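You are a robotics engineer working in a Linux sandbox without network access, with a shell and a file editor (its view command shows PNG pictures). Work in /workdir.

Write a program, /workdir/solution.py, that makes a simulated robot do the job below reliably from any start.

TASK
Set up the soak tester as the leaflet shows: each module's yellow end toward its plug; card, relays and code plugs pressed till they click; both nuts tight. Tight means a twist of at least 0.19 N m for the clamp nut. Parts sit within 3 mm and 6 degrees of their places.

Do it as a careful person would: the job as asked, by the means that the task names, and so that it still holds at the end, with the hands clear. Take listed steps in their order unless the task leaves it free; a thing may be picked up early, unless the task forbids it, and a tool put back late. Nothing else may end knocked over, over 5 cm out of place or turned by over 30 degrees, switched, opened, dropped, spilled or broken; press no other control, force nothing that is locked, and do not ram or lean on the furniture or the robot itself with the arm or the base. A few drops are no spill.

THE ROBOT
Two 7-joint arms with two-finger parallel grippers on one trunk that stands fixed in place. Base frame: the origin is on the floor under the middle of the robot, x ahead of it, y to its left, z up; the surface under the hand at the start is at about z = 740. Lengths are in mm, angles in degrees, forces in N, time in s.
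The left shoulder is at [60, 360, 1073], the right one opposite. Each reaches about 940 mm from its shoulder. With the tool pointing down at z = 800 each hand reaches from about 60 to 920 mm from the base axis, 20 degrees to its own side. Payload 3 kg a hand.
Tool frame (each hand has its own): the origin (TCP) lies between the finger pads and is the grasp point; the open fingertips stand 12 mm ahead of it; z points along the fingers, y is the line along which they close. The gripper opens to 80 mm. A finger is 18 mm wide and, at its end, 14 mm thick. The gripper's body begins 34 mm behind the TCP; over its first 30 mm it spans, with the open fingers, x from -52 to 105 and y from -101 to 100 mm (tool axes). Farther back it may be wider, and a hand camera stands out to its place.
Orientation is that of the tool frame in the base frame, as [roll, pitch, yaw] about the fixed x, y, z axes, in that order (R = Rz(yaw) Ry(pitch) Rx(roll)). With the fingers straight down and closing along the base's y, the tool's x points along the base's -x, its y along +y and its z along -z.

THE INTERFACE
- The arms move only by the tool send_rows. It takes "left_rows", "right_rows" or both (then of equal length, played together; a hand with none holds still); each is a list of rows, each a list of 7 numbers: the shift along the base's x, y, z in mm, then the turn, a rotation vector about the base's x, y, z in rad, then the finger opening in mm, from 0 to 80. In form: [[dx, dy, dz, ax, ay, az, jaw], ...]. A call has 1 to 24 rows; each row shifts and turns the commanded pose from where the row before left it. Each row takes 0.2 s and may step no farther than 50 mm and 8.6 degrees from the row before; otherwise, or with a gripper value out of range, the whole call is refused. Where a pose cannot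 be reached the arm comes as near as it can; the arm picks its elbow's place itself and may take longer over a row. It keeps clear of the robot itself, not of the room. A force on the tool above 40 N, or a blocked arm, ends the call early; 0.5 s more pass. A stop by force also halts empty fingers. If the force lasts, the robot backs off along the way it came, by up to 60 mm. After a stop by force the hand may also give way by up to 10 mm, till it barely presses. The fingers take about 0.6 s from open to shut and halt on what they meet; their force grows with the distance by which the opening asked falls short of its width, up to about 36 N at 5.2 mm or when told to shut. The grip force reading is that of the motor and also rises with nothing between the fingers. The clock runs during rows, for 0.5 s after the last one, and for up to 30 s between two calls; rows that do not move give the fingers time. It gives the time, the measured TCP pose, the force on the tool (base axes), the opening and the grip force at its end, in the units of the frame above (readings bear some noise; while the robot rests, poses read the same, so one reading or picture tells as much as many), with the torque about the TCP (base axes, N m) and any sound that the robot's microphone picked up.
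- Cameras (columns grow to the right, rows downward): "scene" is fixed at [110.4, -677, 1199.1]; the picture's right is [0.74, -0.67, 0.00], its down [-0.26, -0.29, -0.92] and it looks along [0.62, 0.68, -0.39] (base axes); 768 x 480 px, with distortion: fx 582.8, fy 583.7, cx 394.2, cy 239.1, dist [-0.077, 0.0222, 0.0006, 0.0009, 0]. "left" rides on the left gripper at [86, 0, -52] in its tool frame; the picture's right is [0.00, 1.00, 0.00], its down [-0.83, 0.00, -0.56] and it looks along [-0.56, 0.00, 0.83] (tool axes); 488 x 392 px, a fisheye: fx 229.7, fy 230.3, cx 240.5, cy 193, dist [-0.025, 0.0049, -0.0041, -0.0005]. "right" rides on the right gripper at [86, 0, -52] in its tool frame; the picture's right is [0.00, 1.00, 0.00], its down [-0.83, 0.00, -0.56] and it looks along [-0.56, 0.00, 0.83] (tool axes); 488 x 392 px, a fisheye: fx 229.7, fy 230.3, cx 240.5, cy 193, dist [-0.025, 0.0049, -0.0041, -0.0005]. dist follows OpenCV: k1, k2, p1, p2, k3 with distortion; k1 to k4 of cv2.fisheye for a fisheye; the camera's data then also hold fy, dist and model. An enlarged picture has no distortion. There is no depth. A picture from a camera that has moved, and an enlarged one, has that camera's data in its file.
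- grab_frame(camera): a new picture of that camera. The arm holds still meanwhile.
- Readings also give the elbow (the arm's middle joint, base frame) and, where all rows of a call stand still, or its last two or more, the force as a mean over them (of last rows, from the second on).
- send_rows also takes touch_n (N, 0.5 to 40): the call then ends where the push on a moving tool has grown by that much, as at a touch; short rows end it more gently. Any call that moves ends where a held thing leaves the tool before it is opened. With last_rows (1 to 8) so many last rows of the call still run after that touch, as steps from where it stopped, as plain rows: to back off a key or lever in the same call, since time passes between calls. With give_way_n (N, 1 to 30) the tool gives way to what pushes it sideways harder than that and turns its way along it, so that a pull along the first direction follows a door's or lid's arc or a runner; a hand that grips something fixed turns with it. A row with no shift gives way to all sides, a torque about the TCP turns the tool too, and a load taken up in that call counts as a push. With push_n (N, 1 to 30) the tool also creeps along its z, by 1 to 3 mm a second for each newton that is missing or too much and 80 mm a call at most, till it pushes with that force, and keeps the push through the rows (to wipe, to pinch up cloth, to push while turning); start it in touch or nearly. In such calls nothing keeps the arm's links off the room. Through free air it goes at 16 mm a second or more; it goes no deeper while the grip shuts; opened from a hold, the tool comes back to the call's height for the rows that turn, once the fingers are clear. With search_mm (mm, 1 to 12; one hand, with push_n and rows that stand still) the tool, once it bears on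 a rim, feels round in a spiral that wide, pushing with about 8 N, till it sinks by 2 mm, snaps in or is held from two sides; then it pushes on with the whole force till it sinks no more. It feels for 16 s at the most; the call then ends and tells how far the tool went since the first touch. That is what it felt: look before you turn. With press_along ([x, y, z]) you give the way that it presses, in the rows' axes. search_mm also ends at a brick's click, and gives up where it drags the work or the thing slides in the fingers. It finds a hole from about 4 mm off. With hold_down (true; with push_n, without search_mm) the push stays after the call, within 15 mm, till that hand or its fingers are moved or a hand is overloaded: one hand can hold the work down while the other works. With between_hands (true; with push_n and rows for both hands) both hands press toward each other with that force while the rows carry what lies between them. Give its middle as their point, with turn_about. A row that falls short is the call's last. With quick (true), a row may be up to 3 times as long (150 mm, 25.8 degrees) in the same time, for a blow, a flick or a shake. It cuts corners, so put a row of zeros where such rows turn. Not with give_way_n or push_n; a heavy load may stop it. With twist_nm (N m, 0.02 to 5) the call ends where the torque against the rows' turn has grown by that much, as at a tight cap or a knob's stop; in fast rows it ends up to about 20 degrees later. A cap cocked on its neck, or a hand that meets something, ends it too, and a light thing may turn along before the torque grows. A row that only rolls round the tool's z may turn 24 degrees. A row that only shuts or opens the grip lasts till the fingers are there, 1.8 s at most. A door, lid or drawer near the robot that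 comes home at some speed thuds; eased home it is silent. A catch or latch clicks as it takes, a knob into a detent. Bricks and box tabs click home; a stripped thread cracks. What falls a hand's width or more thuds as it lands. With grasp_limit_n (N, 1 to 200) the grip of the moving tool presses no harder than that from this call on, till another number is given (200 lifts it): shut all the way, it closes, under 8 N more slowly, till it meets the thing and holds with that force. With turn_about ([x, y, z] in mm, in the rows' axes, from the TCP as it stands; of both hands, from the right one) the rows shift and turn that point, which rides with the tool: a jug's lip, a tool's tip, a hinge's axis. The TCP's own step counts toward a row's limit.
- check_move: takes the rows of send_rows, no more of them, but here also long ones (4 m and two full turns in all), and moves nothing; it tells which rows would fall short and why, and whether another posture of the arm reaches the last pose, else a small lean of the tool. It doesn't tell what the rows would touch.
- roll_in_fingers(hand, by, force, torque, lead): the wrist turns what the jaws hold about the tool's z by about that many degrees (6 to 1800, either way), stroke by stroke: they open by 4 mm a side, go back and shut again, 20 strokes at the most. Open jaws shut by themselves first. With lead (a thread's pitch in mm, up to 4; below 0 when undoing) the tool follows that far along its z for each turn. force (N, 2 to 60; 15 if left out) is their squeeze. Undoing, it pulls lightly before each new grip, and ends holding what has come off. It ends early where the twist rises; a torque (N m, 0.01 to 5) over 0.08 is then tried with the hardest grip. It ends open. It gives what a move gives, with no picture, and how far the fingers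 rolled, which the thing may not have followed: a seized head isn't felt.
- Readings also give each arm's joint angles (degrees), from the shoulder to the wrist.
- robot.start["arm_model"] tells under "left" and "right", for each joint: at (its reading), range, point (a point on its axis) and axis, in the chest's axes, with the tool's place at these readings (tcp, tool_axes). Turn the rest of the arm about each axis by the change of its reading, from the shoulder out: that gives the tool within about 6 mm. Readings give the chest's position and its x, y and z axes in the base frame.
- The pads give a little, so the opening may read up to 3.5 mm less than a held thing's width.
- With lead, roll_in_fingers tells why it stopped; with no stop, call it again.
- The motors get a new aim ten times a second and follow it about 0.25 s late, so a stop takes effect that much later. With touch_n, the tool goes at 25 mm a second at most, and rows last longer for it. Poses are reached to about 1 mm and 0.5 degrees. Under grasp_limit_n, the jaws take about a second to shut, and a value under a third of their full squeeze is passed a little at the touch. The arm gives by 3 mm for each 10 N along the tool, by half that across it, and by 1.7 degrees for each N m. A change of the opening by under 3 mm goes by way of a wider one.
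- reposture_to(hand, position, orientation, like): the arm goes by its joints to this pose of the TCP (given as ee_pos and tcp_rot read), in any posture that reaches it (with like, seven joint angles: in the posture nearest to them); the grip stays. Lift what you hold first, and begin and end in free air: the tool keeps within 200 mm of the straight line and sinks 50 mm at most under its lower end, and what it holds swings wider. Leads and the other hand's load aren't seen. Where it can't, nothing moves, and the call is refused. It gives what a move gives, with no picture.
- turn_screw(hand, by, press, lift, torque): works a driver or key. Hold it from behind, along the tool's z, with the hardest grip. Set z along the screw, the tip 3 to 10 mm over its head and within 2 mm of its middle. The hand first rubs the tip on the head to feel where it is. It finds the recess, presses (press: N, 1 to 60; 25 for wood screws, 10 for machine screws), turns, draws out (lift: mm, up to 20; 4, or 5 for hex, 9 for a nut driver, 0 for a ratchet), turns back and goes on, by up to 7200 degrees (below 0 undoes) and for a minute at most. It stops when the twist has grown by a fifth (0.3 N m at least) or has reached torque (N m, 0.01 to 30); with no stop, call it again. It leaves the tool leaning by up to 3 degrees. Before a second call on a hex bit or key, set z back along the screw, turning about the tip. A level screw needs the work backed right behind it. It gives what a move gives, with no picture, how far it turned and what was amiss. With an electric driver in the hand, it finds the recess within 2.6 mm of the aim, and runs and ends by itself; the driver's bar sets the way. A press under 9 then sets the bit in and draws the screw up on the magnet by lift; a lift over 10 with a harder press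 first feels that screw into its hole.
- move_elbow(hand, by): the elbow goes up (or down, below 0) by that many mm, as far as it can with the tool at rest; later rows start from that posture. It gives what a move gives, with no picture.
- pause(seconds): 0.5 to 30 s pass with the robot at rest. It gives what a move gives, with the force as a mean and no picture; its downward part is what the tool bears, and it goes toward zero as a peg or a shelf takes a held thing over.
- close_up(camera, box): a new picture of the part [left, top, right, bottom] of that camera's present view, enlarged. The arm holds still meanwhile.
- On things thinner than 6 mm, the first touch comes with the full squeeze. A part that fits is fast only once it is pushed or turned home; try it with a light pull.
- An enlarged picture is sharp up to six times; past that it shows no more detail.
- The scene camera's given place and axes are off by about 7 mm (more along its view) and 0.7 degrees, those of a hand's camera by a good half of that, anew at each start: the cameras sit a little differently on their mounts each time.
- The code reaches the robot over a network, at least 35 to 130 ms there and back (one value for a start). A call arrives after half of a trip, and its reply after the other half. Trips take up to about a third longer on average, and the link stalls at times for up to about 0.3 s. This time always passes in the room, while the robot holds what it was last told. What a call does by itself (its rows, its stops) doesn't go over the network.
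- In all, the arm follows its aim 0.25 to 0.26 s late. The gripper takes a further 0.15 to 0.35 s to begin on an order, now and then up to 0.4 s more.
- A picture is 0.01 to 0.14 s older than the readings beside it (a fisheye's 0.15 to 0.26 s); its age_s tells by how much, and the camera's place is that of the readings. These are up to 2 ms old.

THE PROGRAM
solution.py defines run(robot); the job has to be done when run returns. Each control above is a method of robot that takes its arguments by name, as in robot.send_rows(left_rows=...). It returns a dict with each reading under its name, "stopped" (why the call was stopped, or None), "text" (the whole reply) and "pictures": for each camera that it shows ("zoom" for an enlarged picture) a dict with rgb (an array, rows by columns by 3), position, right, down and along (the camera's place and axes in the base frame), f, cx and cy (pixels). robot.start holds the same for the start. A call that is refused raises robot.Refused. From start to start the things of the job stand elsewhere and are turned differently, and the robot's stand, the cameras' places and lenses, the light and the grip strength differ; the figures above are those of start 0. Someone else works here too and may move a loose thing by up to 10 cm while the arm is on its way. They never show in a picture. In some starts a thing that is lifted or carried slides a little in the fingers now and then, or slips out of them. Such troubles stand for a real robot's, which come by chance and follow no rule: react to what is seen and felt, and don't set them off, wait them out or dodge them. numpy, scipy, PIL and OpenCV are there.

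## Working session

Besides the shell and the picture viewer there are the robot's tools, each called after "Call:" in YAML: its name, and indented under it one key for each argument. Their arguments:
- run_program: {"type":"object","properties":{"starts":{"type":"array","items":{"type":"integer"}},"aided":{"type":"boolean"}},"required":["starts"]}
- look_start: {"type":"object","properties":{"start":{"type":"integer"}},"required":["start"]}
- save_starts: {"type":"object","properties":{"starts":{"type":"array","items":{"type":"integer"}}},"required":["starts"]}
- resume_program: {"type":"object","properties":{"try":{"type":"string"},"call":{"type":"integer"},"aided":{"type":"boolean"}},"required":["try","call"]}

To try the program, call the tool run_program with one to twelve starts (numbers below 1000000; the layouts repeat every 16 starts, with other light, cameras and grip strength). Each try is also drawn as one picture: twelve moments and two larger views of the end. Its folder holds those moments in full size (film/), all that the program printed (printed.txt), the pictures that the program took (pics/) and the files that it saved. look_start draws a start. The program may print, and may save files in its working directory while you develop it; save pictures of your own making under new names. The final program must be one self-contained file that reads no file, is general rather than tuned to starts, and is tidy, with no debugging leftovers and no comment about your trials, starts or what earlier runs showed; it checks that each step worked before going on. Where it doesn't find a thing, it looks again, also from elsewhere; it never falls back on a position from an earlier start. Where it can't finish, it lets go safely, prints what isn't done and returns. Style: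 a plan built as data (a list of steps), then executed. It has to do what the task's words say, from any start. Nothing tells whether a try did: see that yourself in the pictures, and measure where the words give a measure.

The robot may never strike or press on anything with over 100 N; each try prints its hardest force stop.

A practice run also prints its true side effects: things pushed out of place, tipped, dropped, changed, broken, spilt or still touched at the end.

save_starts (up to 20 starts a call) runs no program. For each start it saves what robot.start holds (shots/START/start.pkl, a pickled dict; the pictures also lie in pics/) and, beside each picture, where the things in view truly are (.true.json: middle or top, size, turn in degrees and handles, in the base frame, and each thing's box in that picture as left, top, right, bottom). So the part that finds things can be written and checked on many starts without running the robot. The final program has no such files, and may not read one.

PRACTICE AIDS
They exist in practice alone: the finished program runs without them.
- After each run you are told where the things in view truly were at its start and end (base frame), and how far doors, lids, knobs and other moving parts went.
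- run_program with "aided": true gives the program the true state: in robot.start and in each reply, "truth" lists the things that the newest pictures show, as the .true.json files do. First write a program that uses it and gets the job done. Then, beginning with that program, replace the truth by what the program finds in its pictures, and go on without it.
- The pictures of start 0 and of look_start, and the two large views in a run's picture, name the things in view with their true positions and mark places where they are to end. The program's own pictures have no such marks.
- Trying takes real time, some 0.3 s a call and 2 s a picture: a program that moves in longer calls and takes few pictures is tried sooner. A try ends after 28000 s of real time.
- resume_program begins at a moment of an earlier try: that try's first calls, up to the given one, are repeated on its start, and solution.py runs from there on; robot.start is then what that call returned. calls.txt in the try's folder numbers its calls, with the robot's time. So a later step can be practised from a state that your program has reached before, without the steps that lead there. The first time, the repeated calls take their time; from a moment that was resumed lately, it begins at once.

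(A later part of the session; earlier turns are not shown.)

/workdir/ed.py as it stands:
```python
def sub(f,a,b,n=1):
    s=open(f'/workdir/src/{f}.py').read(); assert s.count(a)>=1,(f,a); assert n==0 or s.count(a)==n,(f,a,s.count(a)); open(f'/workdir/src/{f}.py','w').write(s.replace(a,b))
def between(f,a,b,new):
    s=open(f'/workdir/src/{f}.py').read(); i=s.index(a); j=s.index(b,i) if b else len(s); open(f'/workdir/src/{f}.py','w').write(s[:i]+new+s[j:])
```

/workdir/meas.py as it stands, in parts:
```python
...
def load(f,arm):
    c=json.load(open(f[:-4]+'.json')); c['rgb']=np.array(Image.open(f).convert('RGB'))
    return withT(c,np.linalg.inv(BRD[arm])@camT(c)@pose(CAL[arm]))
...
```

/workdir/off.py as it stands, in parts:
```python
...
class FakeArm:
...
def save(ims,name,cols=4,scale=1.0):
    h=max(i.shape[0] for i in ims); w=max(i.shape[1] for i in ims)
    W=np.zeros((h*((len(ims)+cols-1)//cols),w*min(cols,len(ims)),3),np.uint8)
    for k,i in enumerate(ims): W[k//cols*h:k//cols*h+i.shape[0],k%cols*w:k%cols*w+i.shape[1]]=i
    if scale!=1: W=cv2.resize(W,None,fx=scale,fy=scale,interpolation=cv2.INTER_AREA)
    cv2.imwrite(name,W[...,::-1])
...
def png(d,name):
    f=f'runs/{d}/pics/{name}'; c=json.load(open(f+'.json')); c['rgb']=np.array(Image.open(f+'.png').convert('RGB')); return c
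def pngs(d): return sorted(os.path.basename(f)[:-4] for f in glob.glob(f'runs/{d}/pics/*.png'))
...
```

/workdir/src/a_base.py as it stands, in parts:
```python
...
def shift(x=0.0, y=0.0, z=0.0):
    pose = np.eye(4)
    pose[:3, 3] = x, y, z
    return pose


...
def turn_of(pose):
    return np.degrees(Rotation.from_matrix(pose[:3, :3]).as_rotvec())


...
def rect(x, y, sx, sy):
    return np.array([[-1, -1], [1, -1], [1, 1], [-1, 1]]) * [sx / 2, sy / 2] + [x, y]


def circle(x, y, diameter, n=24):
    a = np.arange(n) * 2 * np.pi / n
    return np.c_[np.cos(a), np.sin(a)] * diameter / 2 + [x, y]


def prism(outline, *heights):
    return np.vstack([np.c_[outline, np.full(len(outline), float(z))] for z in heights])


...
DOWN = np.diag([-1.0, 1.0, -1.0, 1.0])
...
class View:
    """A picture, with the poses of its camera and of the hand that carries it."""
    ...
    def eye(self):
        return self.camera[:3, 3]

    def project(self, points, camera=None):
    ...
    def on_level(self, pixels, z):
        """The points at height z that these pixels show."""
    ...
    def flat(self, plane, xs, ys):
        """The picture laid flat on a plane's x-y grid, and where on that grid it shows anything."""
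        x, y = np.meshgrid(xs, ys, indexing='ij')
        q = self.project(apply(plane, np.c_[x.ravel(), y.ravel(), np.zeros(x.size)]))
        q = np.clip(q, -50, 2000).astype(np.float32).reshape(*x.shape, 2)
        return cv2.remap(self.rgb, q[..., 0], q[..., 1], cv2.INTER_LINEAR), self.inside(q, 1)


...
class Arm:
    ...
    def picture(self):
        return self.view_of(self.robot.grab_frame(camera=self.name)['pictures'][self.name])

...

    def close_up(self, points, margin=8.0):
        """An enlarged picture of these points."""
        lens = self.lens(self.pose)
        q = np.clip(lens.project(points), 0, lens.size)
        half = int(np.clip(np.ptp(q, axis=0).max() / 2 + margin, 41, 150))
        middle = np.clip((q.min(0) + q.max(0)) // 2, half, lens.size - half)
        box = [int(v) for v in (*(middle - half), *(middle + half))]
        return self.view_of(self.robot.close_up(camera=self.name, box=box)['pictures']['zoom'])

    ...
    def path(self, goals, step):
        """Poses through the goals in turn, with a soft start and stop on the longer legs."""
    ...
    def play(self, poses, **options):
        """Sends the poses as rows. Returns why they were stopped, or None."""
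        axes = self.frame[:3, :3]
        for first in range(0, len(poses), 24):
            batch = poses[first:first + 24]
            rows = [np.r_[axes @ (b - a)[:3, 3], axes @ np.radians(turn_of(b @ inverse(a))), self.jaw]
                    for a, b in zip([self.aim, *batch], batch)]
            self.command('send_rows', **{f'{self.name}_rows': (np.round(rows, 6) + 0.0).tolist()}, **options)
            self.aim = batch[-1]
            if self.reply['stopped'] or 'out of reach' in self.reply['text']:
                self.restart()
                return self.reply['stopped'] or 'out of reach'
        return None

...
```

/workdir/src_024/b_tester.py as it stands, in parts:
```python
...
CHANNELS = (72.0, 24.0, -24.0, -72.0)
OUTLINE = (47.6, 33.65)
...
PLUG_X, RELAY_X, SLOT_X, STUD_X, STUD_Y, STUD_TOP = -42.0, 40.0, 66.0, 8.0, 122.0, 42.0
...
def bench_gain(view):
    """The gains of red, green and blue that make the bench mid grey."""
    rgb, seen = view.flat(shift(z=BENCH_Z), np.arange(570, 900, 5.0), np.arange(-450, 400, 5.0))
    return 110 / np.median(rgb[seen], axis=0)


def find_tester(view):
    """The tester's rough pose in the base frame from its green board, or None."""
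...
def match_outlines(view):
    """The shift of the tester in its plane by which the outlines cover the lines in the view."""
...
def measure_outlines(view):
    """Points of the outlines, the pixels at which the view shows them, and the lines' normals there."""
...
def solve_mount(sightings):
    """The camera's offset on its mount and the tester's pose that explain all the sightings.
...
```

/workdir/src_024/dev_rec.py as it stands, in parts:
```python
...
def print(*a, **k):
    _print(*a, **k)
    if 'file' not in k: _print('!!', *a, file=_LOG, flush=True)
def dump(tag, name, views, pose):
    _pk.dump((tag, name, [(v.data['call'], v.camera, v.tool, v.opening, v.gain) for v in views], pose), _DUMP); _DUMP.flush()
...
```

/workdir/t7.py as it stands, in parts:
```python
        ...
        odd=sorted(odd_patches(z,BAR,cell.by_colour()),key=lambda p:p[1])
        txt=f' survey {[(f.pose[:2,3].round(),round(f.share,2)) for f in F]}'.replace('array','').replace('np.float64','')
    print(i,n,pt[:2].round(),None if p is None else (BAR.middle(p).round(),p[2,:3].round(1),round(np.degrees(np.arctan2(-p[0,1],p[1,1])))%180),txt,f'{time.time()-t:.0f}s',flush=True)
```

View /workdir/pics/a.png

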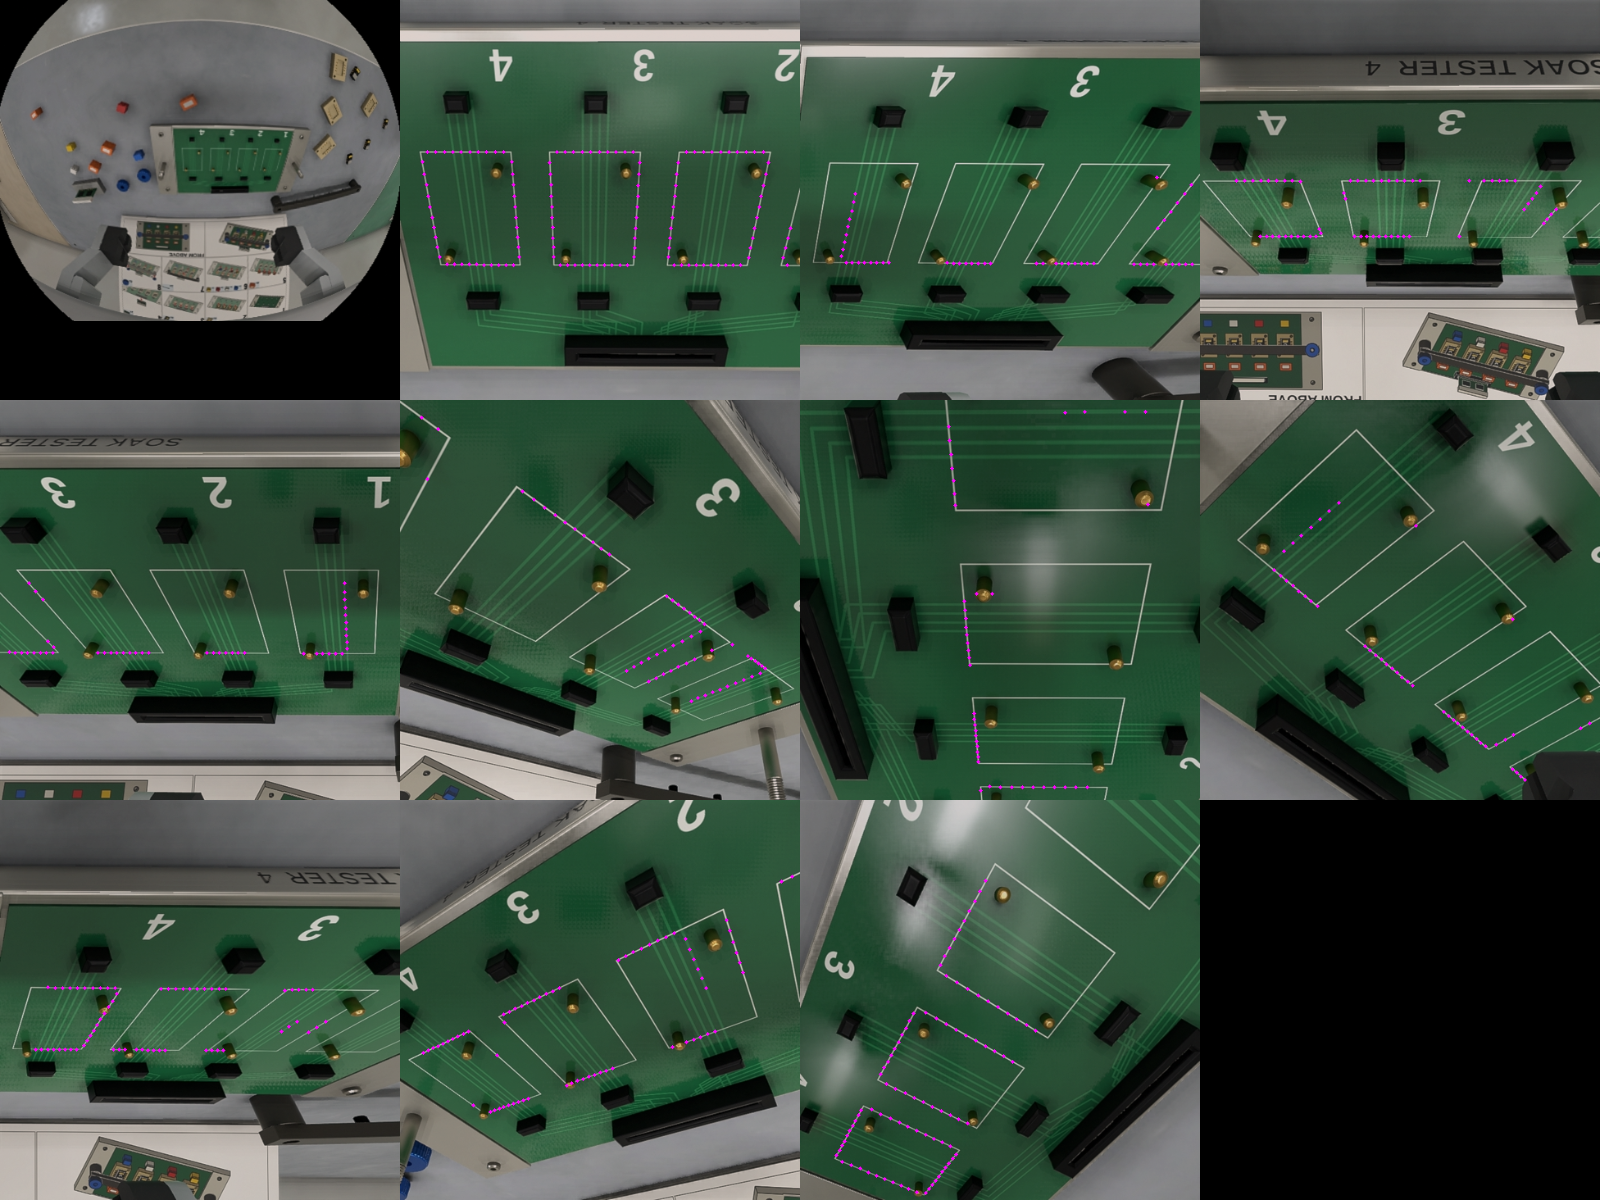

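```bash
cd /workdir; cat > /tmp/e5.py <<'EOF'
import sys; sys.path.insert(0,'/workdir')
from ed import *
between('b_tester', 'def match_outlines(view):', 'def measure_outlines(view):', '''def match_outlines(view):
    """The shift of the tester by which the outlines cover the lines in the view."""
    xs, ys = np.arange(-50, 50, 0.5), np.arange(-115, 115, 0.5)
    pattern, reach, matches = np.zeros((len(xs), len(ys)), np.float32), 46, []
    for y in CHANNELS:
        corners = (rect(0, y, *OUTLINE) - [xs[0], ys[0]])[:, ::-1] * 2
        cv2.polylines(pattern, [np.round(corners).astype(np.int32)], True, 1.0)
    for z in range(-20, 21, 2):
        middle = view.on_level(view.project(np.zeros(3)), z)[0]
        rgb, seen = view.flat(shift(*middle), xs, ys)
        lines = cv2.morphologyEx(rgb[..., 0], cv2.MORPH_TOPHAT, np.ones((5, 5), np.uint8))
        lines = cv2.GaussianBlur(np.minimum(lines, 40) * seen, (0, 0), 1.5)
        match = cv2.matchTemplate(lines, pattern[reach:-reach, reach:-reach], cv2.TM_CCOEFF)
        row, col = np.unravel_index(match.argmax(), match.shape)
        matches.append((match.max(), middle + [(row - reach) / 2, (col - reach) / 2, 0]))
    return shift(*max(matches, key=lambda match: match[0])[1])


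''')
EOF
python /tmp/e5.py
cat > t10.py <<'EOF'
from off import *
import sys
for n in sys.argv[1:]:
  d=f'024_start{n}'; N=pngs(d)
  for arm in ('left','right'):
    W=[k for k,x in enumerate(N) if x.endswith(arm) and x[:3]!='000'][:2]
    a=FakeArm(np.eye(4),np.eye(4)); a.gain=bench_gain(View(png(d,N[W[0]]),a))
    T=find_tester(View(png(d,N[W[1]]),a)); a.frame=T; S=[]; M=[]; t0=time.time()
    for x in N[W[1]+1:W[1]+11]:
        v=View(png(d,x),a); M.append(match_outlines(v)[:3,3]); f=measure_outlines(v); S.append((v,f))
    c,t,e=solve_mount(S); M=np.array(M)
    print(n,arm,T[:2,3],'n',[len(s[1][0]) for s in S],'shift',np.abs(M).max(0).round(),'c',c[:3,3].round(1),turn_of(c).round(1),(T@t)[:3,3].round(1),'e',e.max().round(1),flush=True)
EOF
python t10.py 62 63 64 65 66 67 > /tmp/a.txt & python t10.py 68 69 70 71 72 73 > /tmp/b.txt; wait; cat /tmp/a.txt /tmp/b.txt
```

```text
62 left [776. -45.] n [133, 149, 129, 136, 132, 127, 125, 152, 127, 133] shift [8. 6. 4.] c [-3.6  1.4 -1.9] [ 0.2  0.  -0.4] [780.2 -49.8 752.7] e 0.3
62 right [790. -44.] n [125, 135, 125, 131, 121, 115, 130, 134, 128, 135] shift [16.  8. 12.] c [-1.8 -6.   9.2] [ 0.3 -0.5 -0.2] [780.7 -50.1 753.5] e 0.2
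63 left [772. -52.] n [133, 148, 132, 135, 128, 124, 141, 152, 124, 132] shift [8. 5. 4.] c [2.1 1.8 2.1] [-0.3  0.1 -0.4] [779.8 -49.9 753.2] e 0.4
63 right [784. -47.] n [128, 136, 130, 137, 123, 117, 132, 139, 126, 133] shift [8. 4. 6.] c [-1.8 -3.3  5.5] [-0.  -0.1 -0.1] [780.6 -49.9 753.5] e 1.1
64 left [777. -52.] n [133, 148, 132, 135, 132, 127, 139, 153, 128, 135] shift [7. 3. 4.] c [ 2.4 -0.1 -3.5] [-0.1  0.2  0.1] [779.6 -49.7 753.2] e 0.5
64 right [781. -49.] n [130, 140, 128, 140, 126, 121, 128, 143, 123, 134] shift [3. 2. 2.] c [-3.1 -1.3  0.7] [0.1 0.4 0.2] [780.1 -49.5 753.7] e 0.3
65 left [778. -49.] n [133, 147, 128, 133, 132, 127, 135, 150, 126, 133] shift [3. 1. 2.] c [ 0.2  0.8 -0. ] [ 0.  -0.2  0.4] [779.3 -50.3 752.6] e 0.5
65 right [782. -51.] n [132, 141, 129, 143, 124, 125, 119, 145, 132, 137] shift [3. 6. 4.] c [ 3.7 -1.5 -4.3] [ 0.2 -0.5 -0. ] [780.  -49.8 753.4] e 0.4
66 left [779. -50.] n [132, 143, 131, 132, 129, 123, 137, 150, 125, 133] shift [2. 2. 2.] c [-0.5 -2.1  3.4] [-0.1 -0.1 -0.2] [779.7 -50.1 752.7] e 0.6
66 right [781. -47.] n [128, 135, 121, 136, 121, 117, 135, 135, 119, 131] shift [8. 9. 8.] c [-2.2 -0.6  9.2] [-0.   0.1 -0.3] [780.1 -49.7 754. ] e 0.2
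67 left [783. -50.] n [133, 147, 133, 135, 133, 135, 130, 149, 131, 136] shift [3. 5. 2.] c [-1.8 -3.5 -2.8] [0.1 0.1 0.2] [779.8 -50.6 752.9] e 0.7
67 right [779. -53.] n [132, 145, 133, 146, 127, 127, 123, 147, 131, 136] shift [8. 9. 8.] c [ 0.6  0.7 -9.3] [ 0.3  0.1 -0.2] [779.2 -49.9 753.7] e 0.4
68 left [780.7  -48.72] n [133, 147, 136, 134, 134, 127, 128, 150, 131, 135] shift [4. 5. 4.] c [-1.1 -1.3 -3.6] [0.1 0.  0.4] [779.6 -50.5 752.7] e 0.4
68 right [774. -53.] n [128, 136, 125, 138, 118, 119, 125, 141, 119, 126] shift [8. 9. 6.] c [2.4 3.3 9.2] [-0.   0.   0.3] [779.2 -49.8 753.9] e 0.4
69 left [780. -50.] n [133, 149, 132, 136, 134, 127, 133, 151, 129, 135] shift [5. 6. 4.] c [ 2.5 -1.2 -4.3] [-0.1 -0.2  0.3] [779.7 -50.3 752.5] e 0.3
69 right [776.69 -52.72] n [129, 140, 126, 143, 124, 122, 123, 142, 122, 132] shift [5. 4. 2.] c [1.8 0.6 1.3] [-0.2  0.  -0.5] [779.9 -49.6 753.6] e 0.9
70 left [777.82 -53.39] n [133, 145, 130, 131, 126, 123, 138, 150, 127, 132] shift [2. 5. 2.] c [0.1 1.4 3.3] [-0.1  0.1  0.5] [780.  -50.8 752.6] e 0.3
70 right [783. -53.] n [130, 138, 108, 139, 124, 129, 123, 142, 128, 135] shift [4. 8. 4.] c [ 2.7 -6.5 -0.4] [-0.3 -0.1  0.1] [779.2 -50.2 753.4] e 0.4
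71 left [778. -49.] n [132, 142, 135, 131, 126, 123, 131, 149, 128, 132] shift [6. 6. 4.] c [-3.7 -0.3  6. ] [-0.2 -0.   0.2] [779.7 -50.  752.6] e 1.1
71 right [776. -48.] n [130, 138, 129, 139, 121, 121, 130, 142, 120, 131] shift [3. 6. 4.] c [-1.2  2.5  6. ] [0.1 0.1 0.5] [779.6 -49.3 753.8] e 0.8
72 left [783. -53.] n [133, 141, 132, 129, 128, 125, 133, 145, 132, 136] shift [4. 5. 2.] c [-2.5 -1.   0.8] [0.1 0.3 0.5] [780.3 -50.3 753. ] e 0.3
72 right [780. -47.] n [132, 140, 125, 141, 126, 123, 134, 141, 129, 135] shift [4. 4. 2.] c [-2.7  0.  -0.2] [ 0.  -0.3  0. ] [780.1 -51.  753.6] e 0.5
73 left [774. -50.] n [133, 147, 130, 134, 130, 124, 137, 153, 122, 132] shift [6. 5. 4.] c [1.  5.1 1.1] [ 0.3 -0.2  0. ] [780.4 -50.6 752.9] e 0.4
73 right [774. -50.] n [129, 139, 128, 140, 121, 120, 131, 143, 118, 128] shift [5. 7. 4.] c [-0.8  2.8  7.3] [-0.2 -0.1 -0.2] [779.5 -50.9 753.5] e 0.2
```

View /workdir/runs/024_start69/film.png

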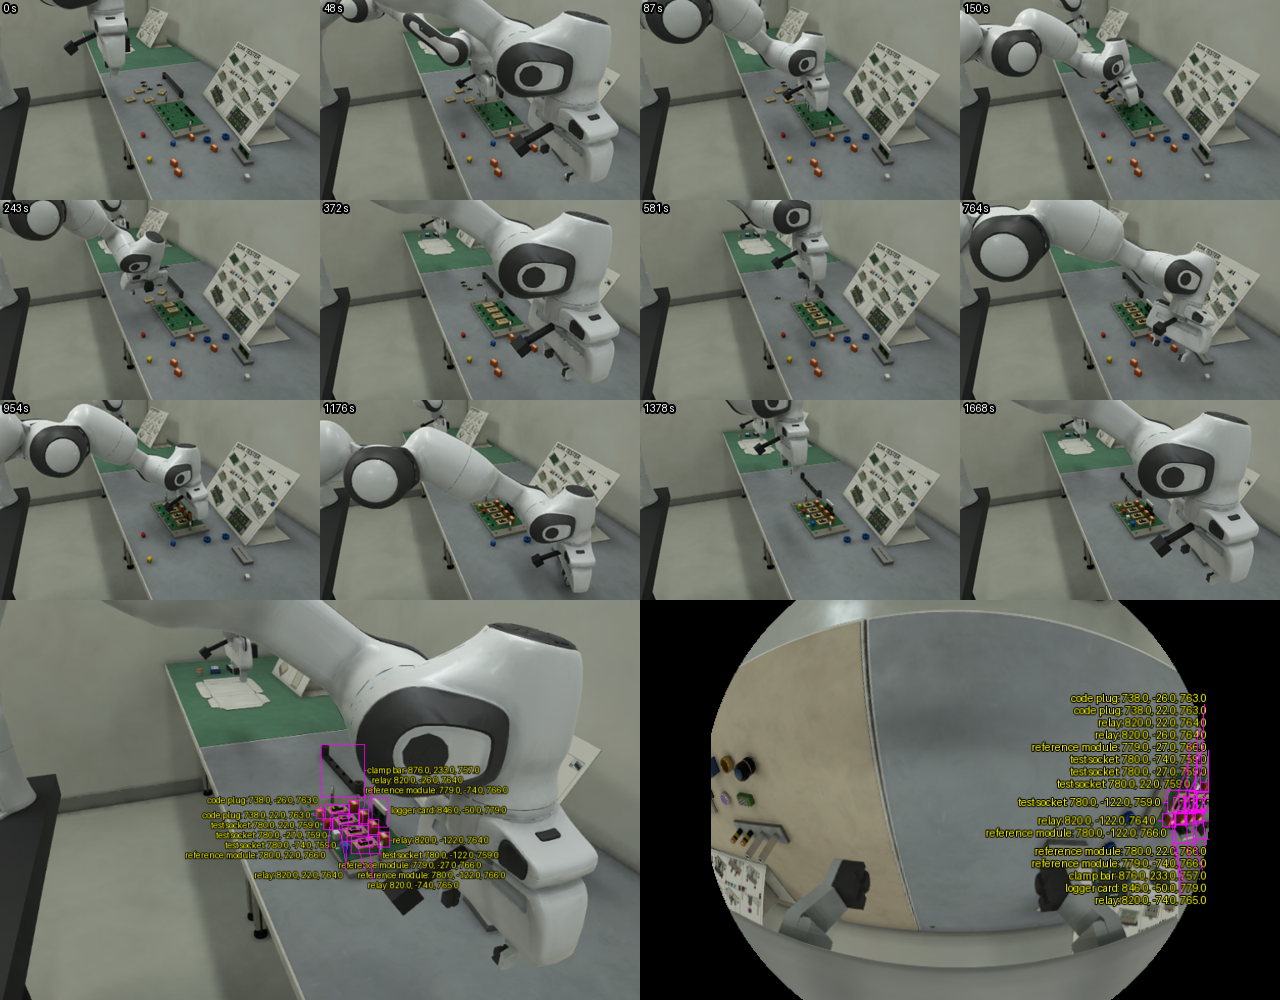

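View /workdir/runs/024_start70/film.png

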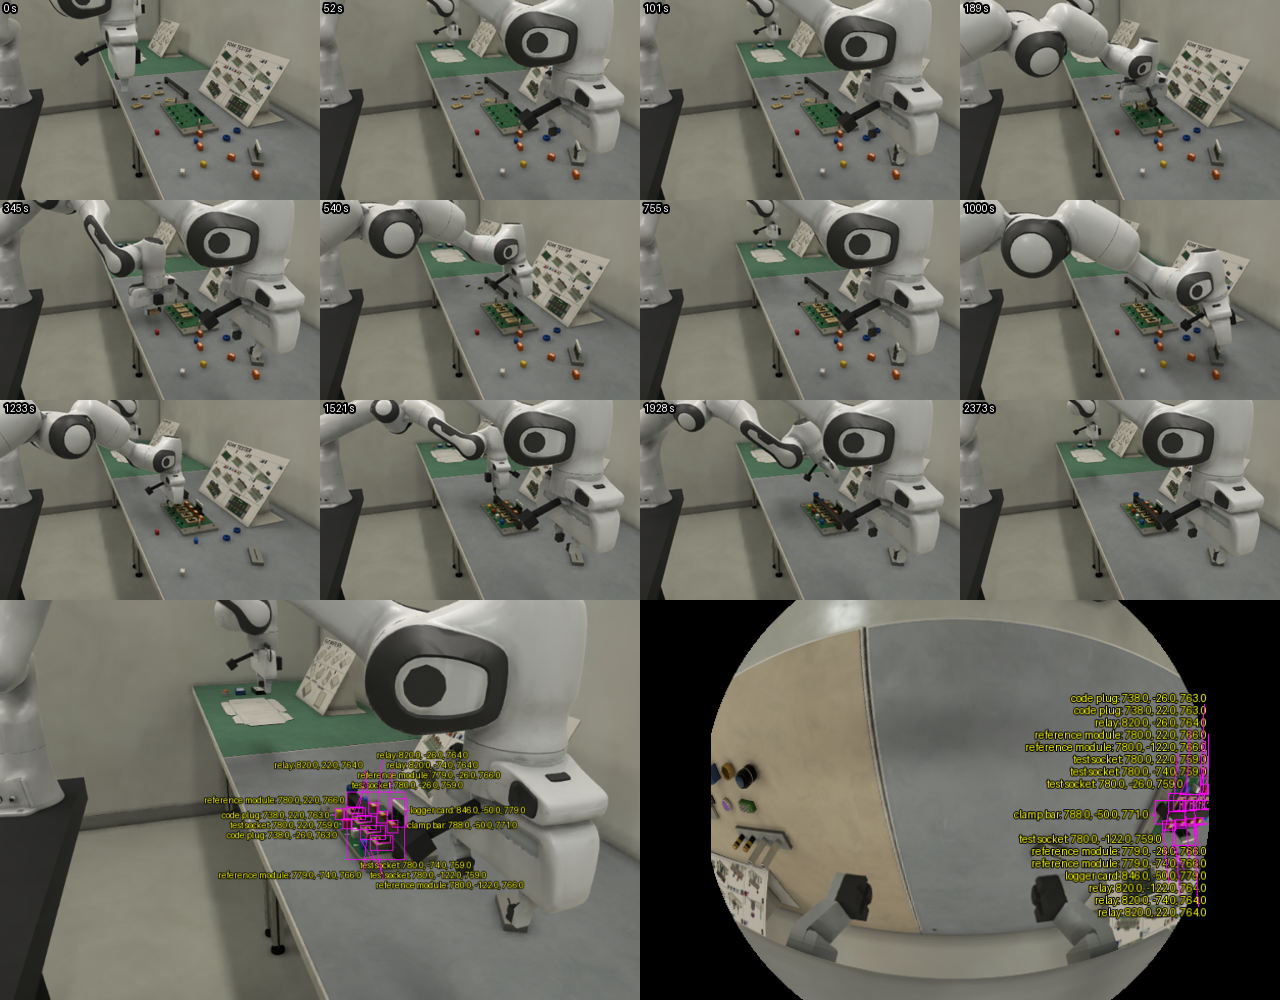

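```bash
cd /workdir; cat >> off.py <<'EOF'
def replay_arms(d):
    fn=f'/tmp/arms_{d}.pkl'
    if os.path.exists(fn): return {k:FakeArm(*v) for k,v in pickle.load(open(fn,'rb')).items()}
    N=pngs(d); out={}
    for arm in ('left','right'):
        W=[k for k,x in enumerate(N) if x.endswith(arm) and x[:3]!='000'][:2]
        a=FakeArm(np.eye(4),np.eye(4)); a.gain=bench_gain(View(png(d,N[W[0]]),a))
        T=find_tester(View(png(d,N[W[1]]),a)); a.frame=T; S=[]
        for x in N[W[1]+1:W[1]+11]:
            v=View(png(d,x),a); S.append((v,measure_outlines(v)))
        c,t,e=solve_mount(S); out[arm]=(c,T@t,a.gain)
    pickle.dump(out,open(fn,'wb')); return replay_arms(d)
def ordered(d): return sorted(pngs(d),key=lambda x:int(x.split('_')[0]))
def rgb8(v): return np.clip(v.rgb,0,255).astype(np.uint8)
EOF
sed -i 's/^def pngs(d): return sorted(os.path.basename(f)\[:-4\] for f in glob.glob(f.runs\/{d}\/pics\/\*.png.))/def pngs(d): return sorted((os.path.basename(f)[:-4] for f in glob.glob(f"runs\/{d}\/pics\/*.png")),key=lambda x:int(x.split("_")[0]))/' off.py; grep -n "def pngs" off.py
python - <<'EOF'
from off import *
for d in ('024_start69','024_start70'):
    N=pngs(d); print(len(N)); print(' '.join(x.replace('_zoom','z').replace('_left','L').replace('_right','R') for x in N[-150:]))
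EOF
```

```text
103:def pngs(d): return sorted((os.path.basename(f)[:-4] for f in glob.glob(f"runs/{d}/pics/*.png")),key=lambda x:int(x.split("_")[0]))
380
745z 747z 750z 753z 760L 761z 762z 764L 765z 766z 769R 770z 771z 773R 774z 775z 778z 780z 782z 784z 790L 791z 792z 794L 795z 796z 798L 799z 800z 804R 805z 806z 808R 809z 810z 812R 813z 814z 817z 819z 821z 823z 828L 829z 830z 832L 833z 834z 838R 839z 840z 842R 843z 844z 847z 849z 851z 853z 858L 859z 860z 862L 863z 864z 868R 869z 870z 872R 873z 874z 877z 879z 881z 884z 889L 890z 891z 893L 894z 895z 897L 898z 899z 902R 903z 904z 906R 907z 908z 910R 911z 912z 915z 917z 919z 921z 926L 927z 928z 930L 931z 932z 937R 938z 939z 941R 942z 943z 947z 949z 951z 953z 958L 959z 960z 962L 963z 964z 967R 968z 969z 971R 972z 973z 976z 978z 980z 982z 988L 989z 990z 992L 993z 994z 996L 997z 998z 1002R 1003z 1004z 1006R 1007z 1008z 1010R 1011z 1012z 1015z 1017z 1019z 1021z
454
920z 923z 937z 939z 944L 945z 946z 948L 949z 950z 953R 954z 955z 957R 958z 959z 962z 964z 966z 968z 974L 975z 976z 978L 979z 980z 982L 983z 984z 988R 989z 990z 992R 993z 994z 996R 997z 998z 1001z 1003z 1005z 1007z 1012L 1013z 1014z 1016L 1017z 1018z 1022R 1023z 1024z 1026R 1027z 1028z 1031z 1033z 1035z 1037z 1043L 1044z 1045z 1047L 1048z 1049z 1052R 1053z 1054z 1056R 1057z 1058z 1061z 1063z 1065z 1067z 1072L 1073z 1074z 1076L 1077z 1078z 1080L 1081z 1082z 1086R 1087z 1088z 1090R 1091z 1092z 1094R 1095z 1096z 1099z 1101z 1103z 1105z 1111L 1112z 1113z 1115L 1116z 1117z 1121R 1122z 1123z 1125R 1126z 1127z 1130z 1132z 1134z 1136z 1141L 1142z 1143z 1145L 1146z 1147z 1150R 1151z 1152z 1154R 1155z 1156z 1159z 1161z 1163z 1165z 1171L 1172z 1173z 1175L 1176z 1177z 1179L 1180z 1181z 1185R 1186z 1187z 1189R 1190z 1191z 1193R 1194z 1195z 1198z 1200z 1202z 1204z
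```

```bash
cd /workdir; cat > t10.py <<'EOF'
from off import *
d='024_start69'; A=replay_arms(d)
ims=[cv2.resize(rgb8(View(png(d,n),A['left'])),(400,400 if 'z' in n else 321))[::-1,::-1] for n in ['760_left','764_left','766_zoom','762_zoom','778_zoom','780_zoom','782_zoom','784_zoom']]
d='024_start70'; A=replay_arms(d)
ims+=[cv2.resize(rgb8(View(png(d,n),A['left'])),(400,400 if 'z' in n else 321))[::-1,::-1] for n in ['944_left','953_right','946_zoom','955_zoom','962_zoom','964_zoom','966_zoom','968_zoom']]
save(ims,'pics/a.png',4)
EOF
python t10.py
```

```text
(no output)
```

View /workdir/pics/a.png

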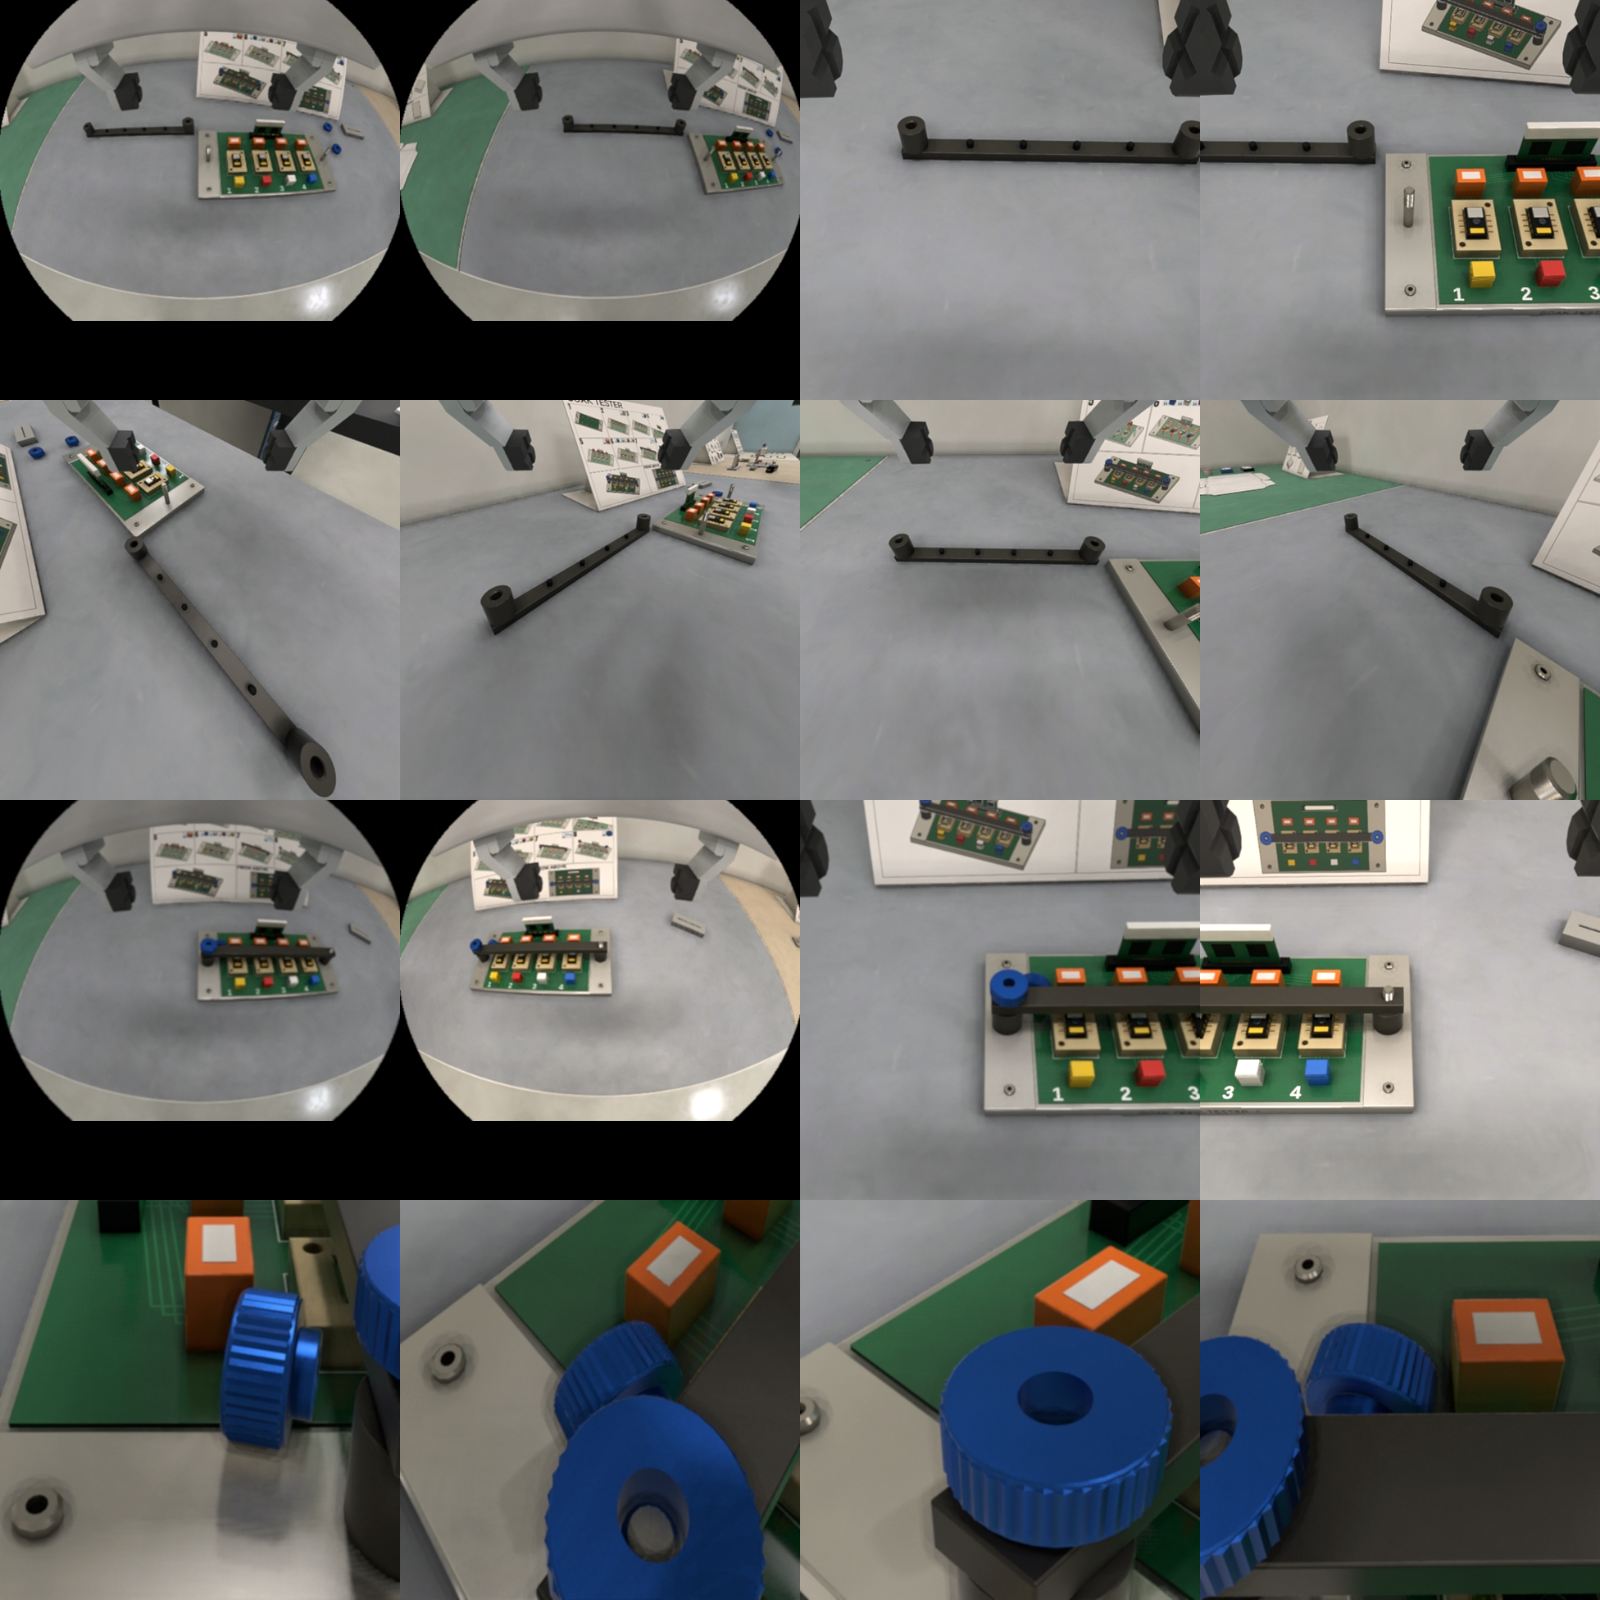

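```bash
cd /workdir; for d in runs/02[01]_*; do grep -h -A3 "on stud" $d/log.txt | sed -e 's/array//g; s/np.float64//g; s/[]()[]//g; s/  */ /g' | awk -v d=${d##*start} '/on stud/{printf "\n%s on %s xy %s %s fz %s |",d,$3,$4,$5,$8} /caught/{printf " caught %s xy %s %s f %s %s %s |",$2,$3,$4,$5,$6,$7} /^ roll/{printf " roll %s %s",$2,$3}'; done; echo; grep -n roll_in runs/024_start70/calls.txt; grep -l "left its stud" runs/*/printed.txt
```

```text
41 on 7.45 xy -0.33 -0.06 fz 0.4 | caught 6.55 xy -0.19 0.03 f -2.2 0.9 3.9 | roll 4.45 None roll 1.45 None
41 on 7.55 xy -0.34 -0.04 fz 1.3 | caught 6.65 xy 0.27 -0.28 f 1.1 -3.9 4.5 | roll 4.16 None roll 0.75 None
43 on 8.01 xy -0.11 0.13 fz -1. | caught 7.11 xy 0.07 0.08 f -0.3 1.9 6.3 | roll 4.01 None roll 2.6 None
50 on 7.89 xy 0.01 0.09 fz -0.1 | caught 6.59 xy -0.41 0.07 f -2.2 2.8 4.5 | roll 4.19 None roll 1.69 None
50 on 7.72 xy -0.6 -0.07 fz 0.1 | caught 6.65 xy 0.27 -0.45 f -7.5 -2.2 3.8 | roll 4.04 None roll 1.33 None
51 on 8.19 xy 0.71 0.09 fz 0.3 | caught 7.09 xy 0.32 0.01 f -0.6 -1.9 3.8 | roll 3.6 None roll 1.3 None
51 on 8.0 xy -0.23 -0.1 fz -0.3 | caught 7.1 xy -0.19 -0.26 f 0.2 -1.7 4. | roll 3.9 None roll 0.6 None
53 on 7.68 xy -0.44 0.38 fz 0.6 | caught 6.88 xy -0.66 -0.4 f 0.2 1.5 3.3 | roll 3.57 None roll 1.57 None
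53 on 7.5 xy -0.1 -0.54 fz 0.1 | caught 6.8 xy 0.25 -0.27 f -2.2 -0.6 3.8 | roll 3.4 None roll 0.5 None
57 on 7.64 xy -0.09 -0.19 fz -0.6 | caught 6.84 xy -0.29 0.09 f -0.5 3.3 4.2 | roll 4.93 None roll 2.74 None
57 on 7.4 xy -0.24 -0.24 fz -0.1 | caught 6.28 xy -0.42 -0.14 f -12.2 2.1 1.6 | roll 3.02 None roll -0.51 None
60 on 7.71 xy 0.13 0.31 fz -0.4 | caught 6.7 xy -0.54 -0.14 f -0.7 0.8 5.8 | roll 3.71 None roll 0.51 None
60 on 7.32 xy -0.13 0.03 fz -0.3 | caught 6.52 xy -0.05 -0.02 f 1.3 -2.5 5.3 | roll 3.33 None roll -0.48 None
61 on 7.85 xy -0.13 -0.11 fz 0.5 | caught 6.75 xy 0.41 0.15 f -8.5 0.4 5.6 | roll 5.55 None roll 2.47 None
61 on 7.8 xy 0.4 0.16 fz -0.5 | caught 6.88 xy 0.24 -0.55 f -11.2 -0.2 5.4 | roll 3.58 None roll 1.68 None
800:800 1538.9 s roll_in_fingers
870:870 1757.5 s roll_in_fingers
871:871 1817.0 s roll_in_fingers
872:872 1839.2 s roll_in_fingers
runs/024_start70/printed.txt
```

```bash
cd /workdir; awk '$1>=770 && $1<=900{printf "%s:%s:%s ",$1,$2,$4}' runs/024_start70/calls.txt | sed 's/send_rows/m/g; s/close_up/Z/g; s/grab_frame/F/g'; echo; python - <<'EOF'
from off import *
N=pngs('024_start70'); print(' '.join(x.replace('_zoom','z').replace('_left','L').replace('_right','R') for x in N[-190:-145]))
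EOF
```

```text
770:1463.0:m 771:1463.1:Z 772:1464.5:m 773:1470.5:m 774:1472.5:m 775:1472.6:Z 776:1473.8:m 777:1476.4:m 778:1478.1:m 779:1480.1:m 780:1485.4:m 781:1489.6:m 782:1489.7:Z 783:1492.2:m 784:1492.2:Z 785:1494.5:m 786:1496.7:m 787:1496.8:Z 788:1499.2:m 789:1501.2:m 790:1501.2:Z 791:1502.7:m 792:1507.0:m 793:1507.1:Z 794:1510.5:m 795:1512.1:m 796:1513.3:m 797:1514.4:m 798:1516.0:m 799:1520.9:m 800:1538.9:roll_in_fingers 801:1540.1:m 802:1542.0:m 803:1543.6:m 804:1546.5:m 805:1546.5:F 806:1546.6:Z 807:1546.7:Z 808:1549.5:m 809:1549.6:F 810:1549.7:Z 811:1549.8:Z 812:1552.8:m 813:1556.4:m 814:1556.5:F 815:1556.5:Z 816:1556.6:Z 817:1559.4:m 818:1559.5:F 819:1559.6:Z 820:1559.7:Z 821:1562.5:m 822:1566.7:m 823:1566.8:Z 824:1569.7:m 825:1569.7:Z 826:1572.6:m 827:1572.7:Z 828:1575.5:m 829:1575.6:Z 830:1603.1:m 831:1608.7:m 832:1610.5:m 833:1610.5:Z 834:1613.1:m 835:1613.2:Z 836:1615.6:m 837:1617.6:m 838:1617.7:Z 839:1619.6:m 840:1621.6:m 841:1621.6:Z 842:1623.1:m 843:1628.8:m 844:1631.2:m 845:1631.3:Z 846:1632.6:m 847:1635.2:m 848:1637.2:m 849:1639.2:m 850:1662.2:m 851:1666.6:m 852:1666.7:Z 853:1669.3:m 854:1669.3:Z 855:1671.6:m 856:1673.8:m 857:1673.9:Z 858:1676.1:m 859:1678.1:m 860:1678.2:Z 861:1679.6:m 862:1684.6:m 863:1684.7:Z 864:1688.0:m 865:1689.4:m 866:1690.6:m 867:1691.8:m 868:1693.0:m 869:1698.0:m 870:1757.5:roll_in_fingers 871:1817.0:roll_in_fingers 872:1839.2:roll_in_fingers 873:1841.4:m 874:1843.4:m 875:1843.5:Z 876:1846.0:m 877:1846.0:Z 878:1862.9:m 879:1864.7:m 880:1865.8:m 881:1870.7:m 882:1870.7:F 883:1870.8:Z 884:1870.9:Z 885:1873.5:m 886:1873.6:F 887:1873.6:Z 888:1873.7:Z 889:1876.7:m 890:1880.3:m 891:1880.4:F 892:1880.5:Z 893:1880.5:Z 894:1883.3:m 895:1883.4:F 896:1883.5:Z 897:1883.6:Z 898:1886.6:m 899:1890.8:m 900:1890.9:Z 
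798z 801z 804z 807z 817z 819z 821z 823z 826z 829z 833z 840z 842z 845z 848z 851z 864L 865z 866z 868L 869z 870z 873R 874z 875z 877R 878z 879z 882z 884z 886z 888z 893z 895z 898z 901z 905z 912z 914z 917z 920z 923z 937z 939z 944L
```

```bash
cd /workdir; cat > t10.py <<'EOF'
from off import *
d='024_start70'; A=replay_arms(d); ims=[]
for n in ['842_zoom','845_zoom','848_zoom','851_zoom','914_zoom','917_zoom','920_zoom','923_zoom']:
    v=View(png(d,n),A['left']); print(n,v.tool[:3,3],turn_of(v.tool@DOWN))
    im=rgb8(v).copy()
    if n in('851_zoom','923_zoom'):
        for q in v.project(prism(circle(STUD_X,STUD_Y,8),42)): cv2.circle(im,tuple(int(round(x)) for x in q),1,(255,0,255),-1)
    ims.append(cv2.resize(im,(400,400))[::-1,::-1])
save(ims,'pics/a.png',4)
EOF
python t10.py
```

```text
842_zoom [-59.81  69.34  72.  ] [-0.03  0.11 -0.29]
845_zoom [-130.07  120.32   27.51] [-0.1  -0.06  0.22]
848_zoom [-129.37  120.25    1.51] [0.07 0.4  0.2 ]
851_zoom [  8.86 120.64  66.67] [0.04 0.64 0.18]
914_zoom [-119.67   11.19   72.35] [-0.02  0.1   0.16]
917_zoom [-189.58   61.12   29.29] [-0.18 -0.02 -0.3 ]
920_zoom [-189.52   60.37    2.97] [-0.11  0.06  0.21]
923_zoom [  9.15 120.67  67.25] [0.44 0.32 0.16]
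```

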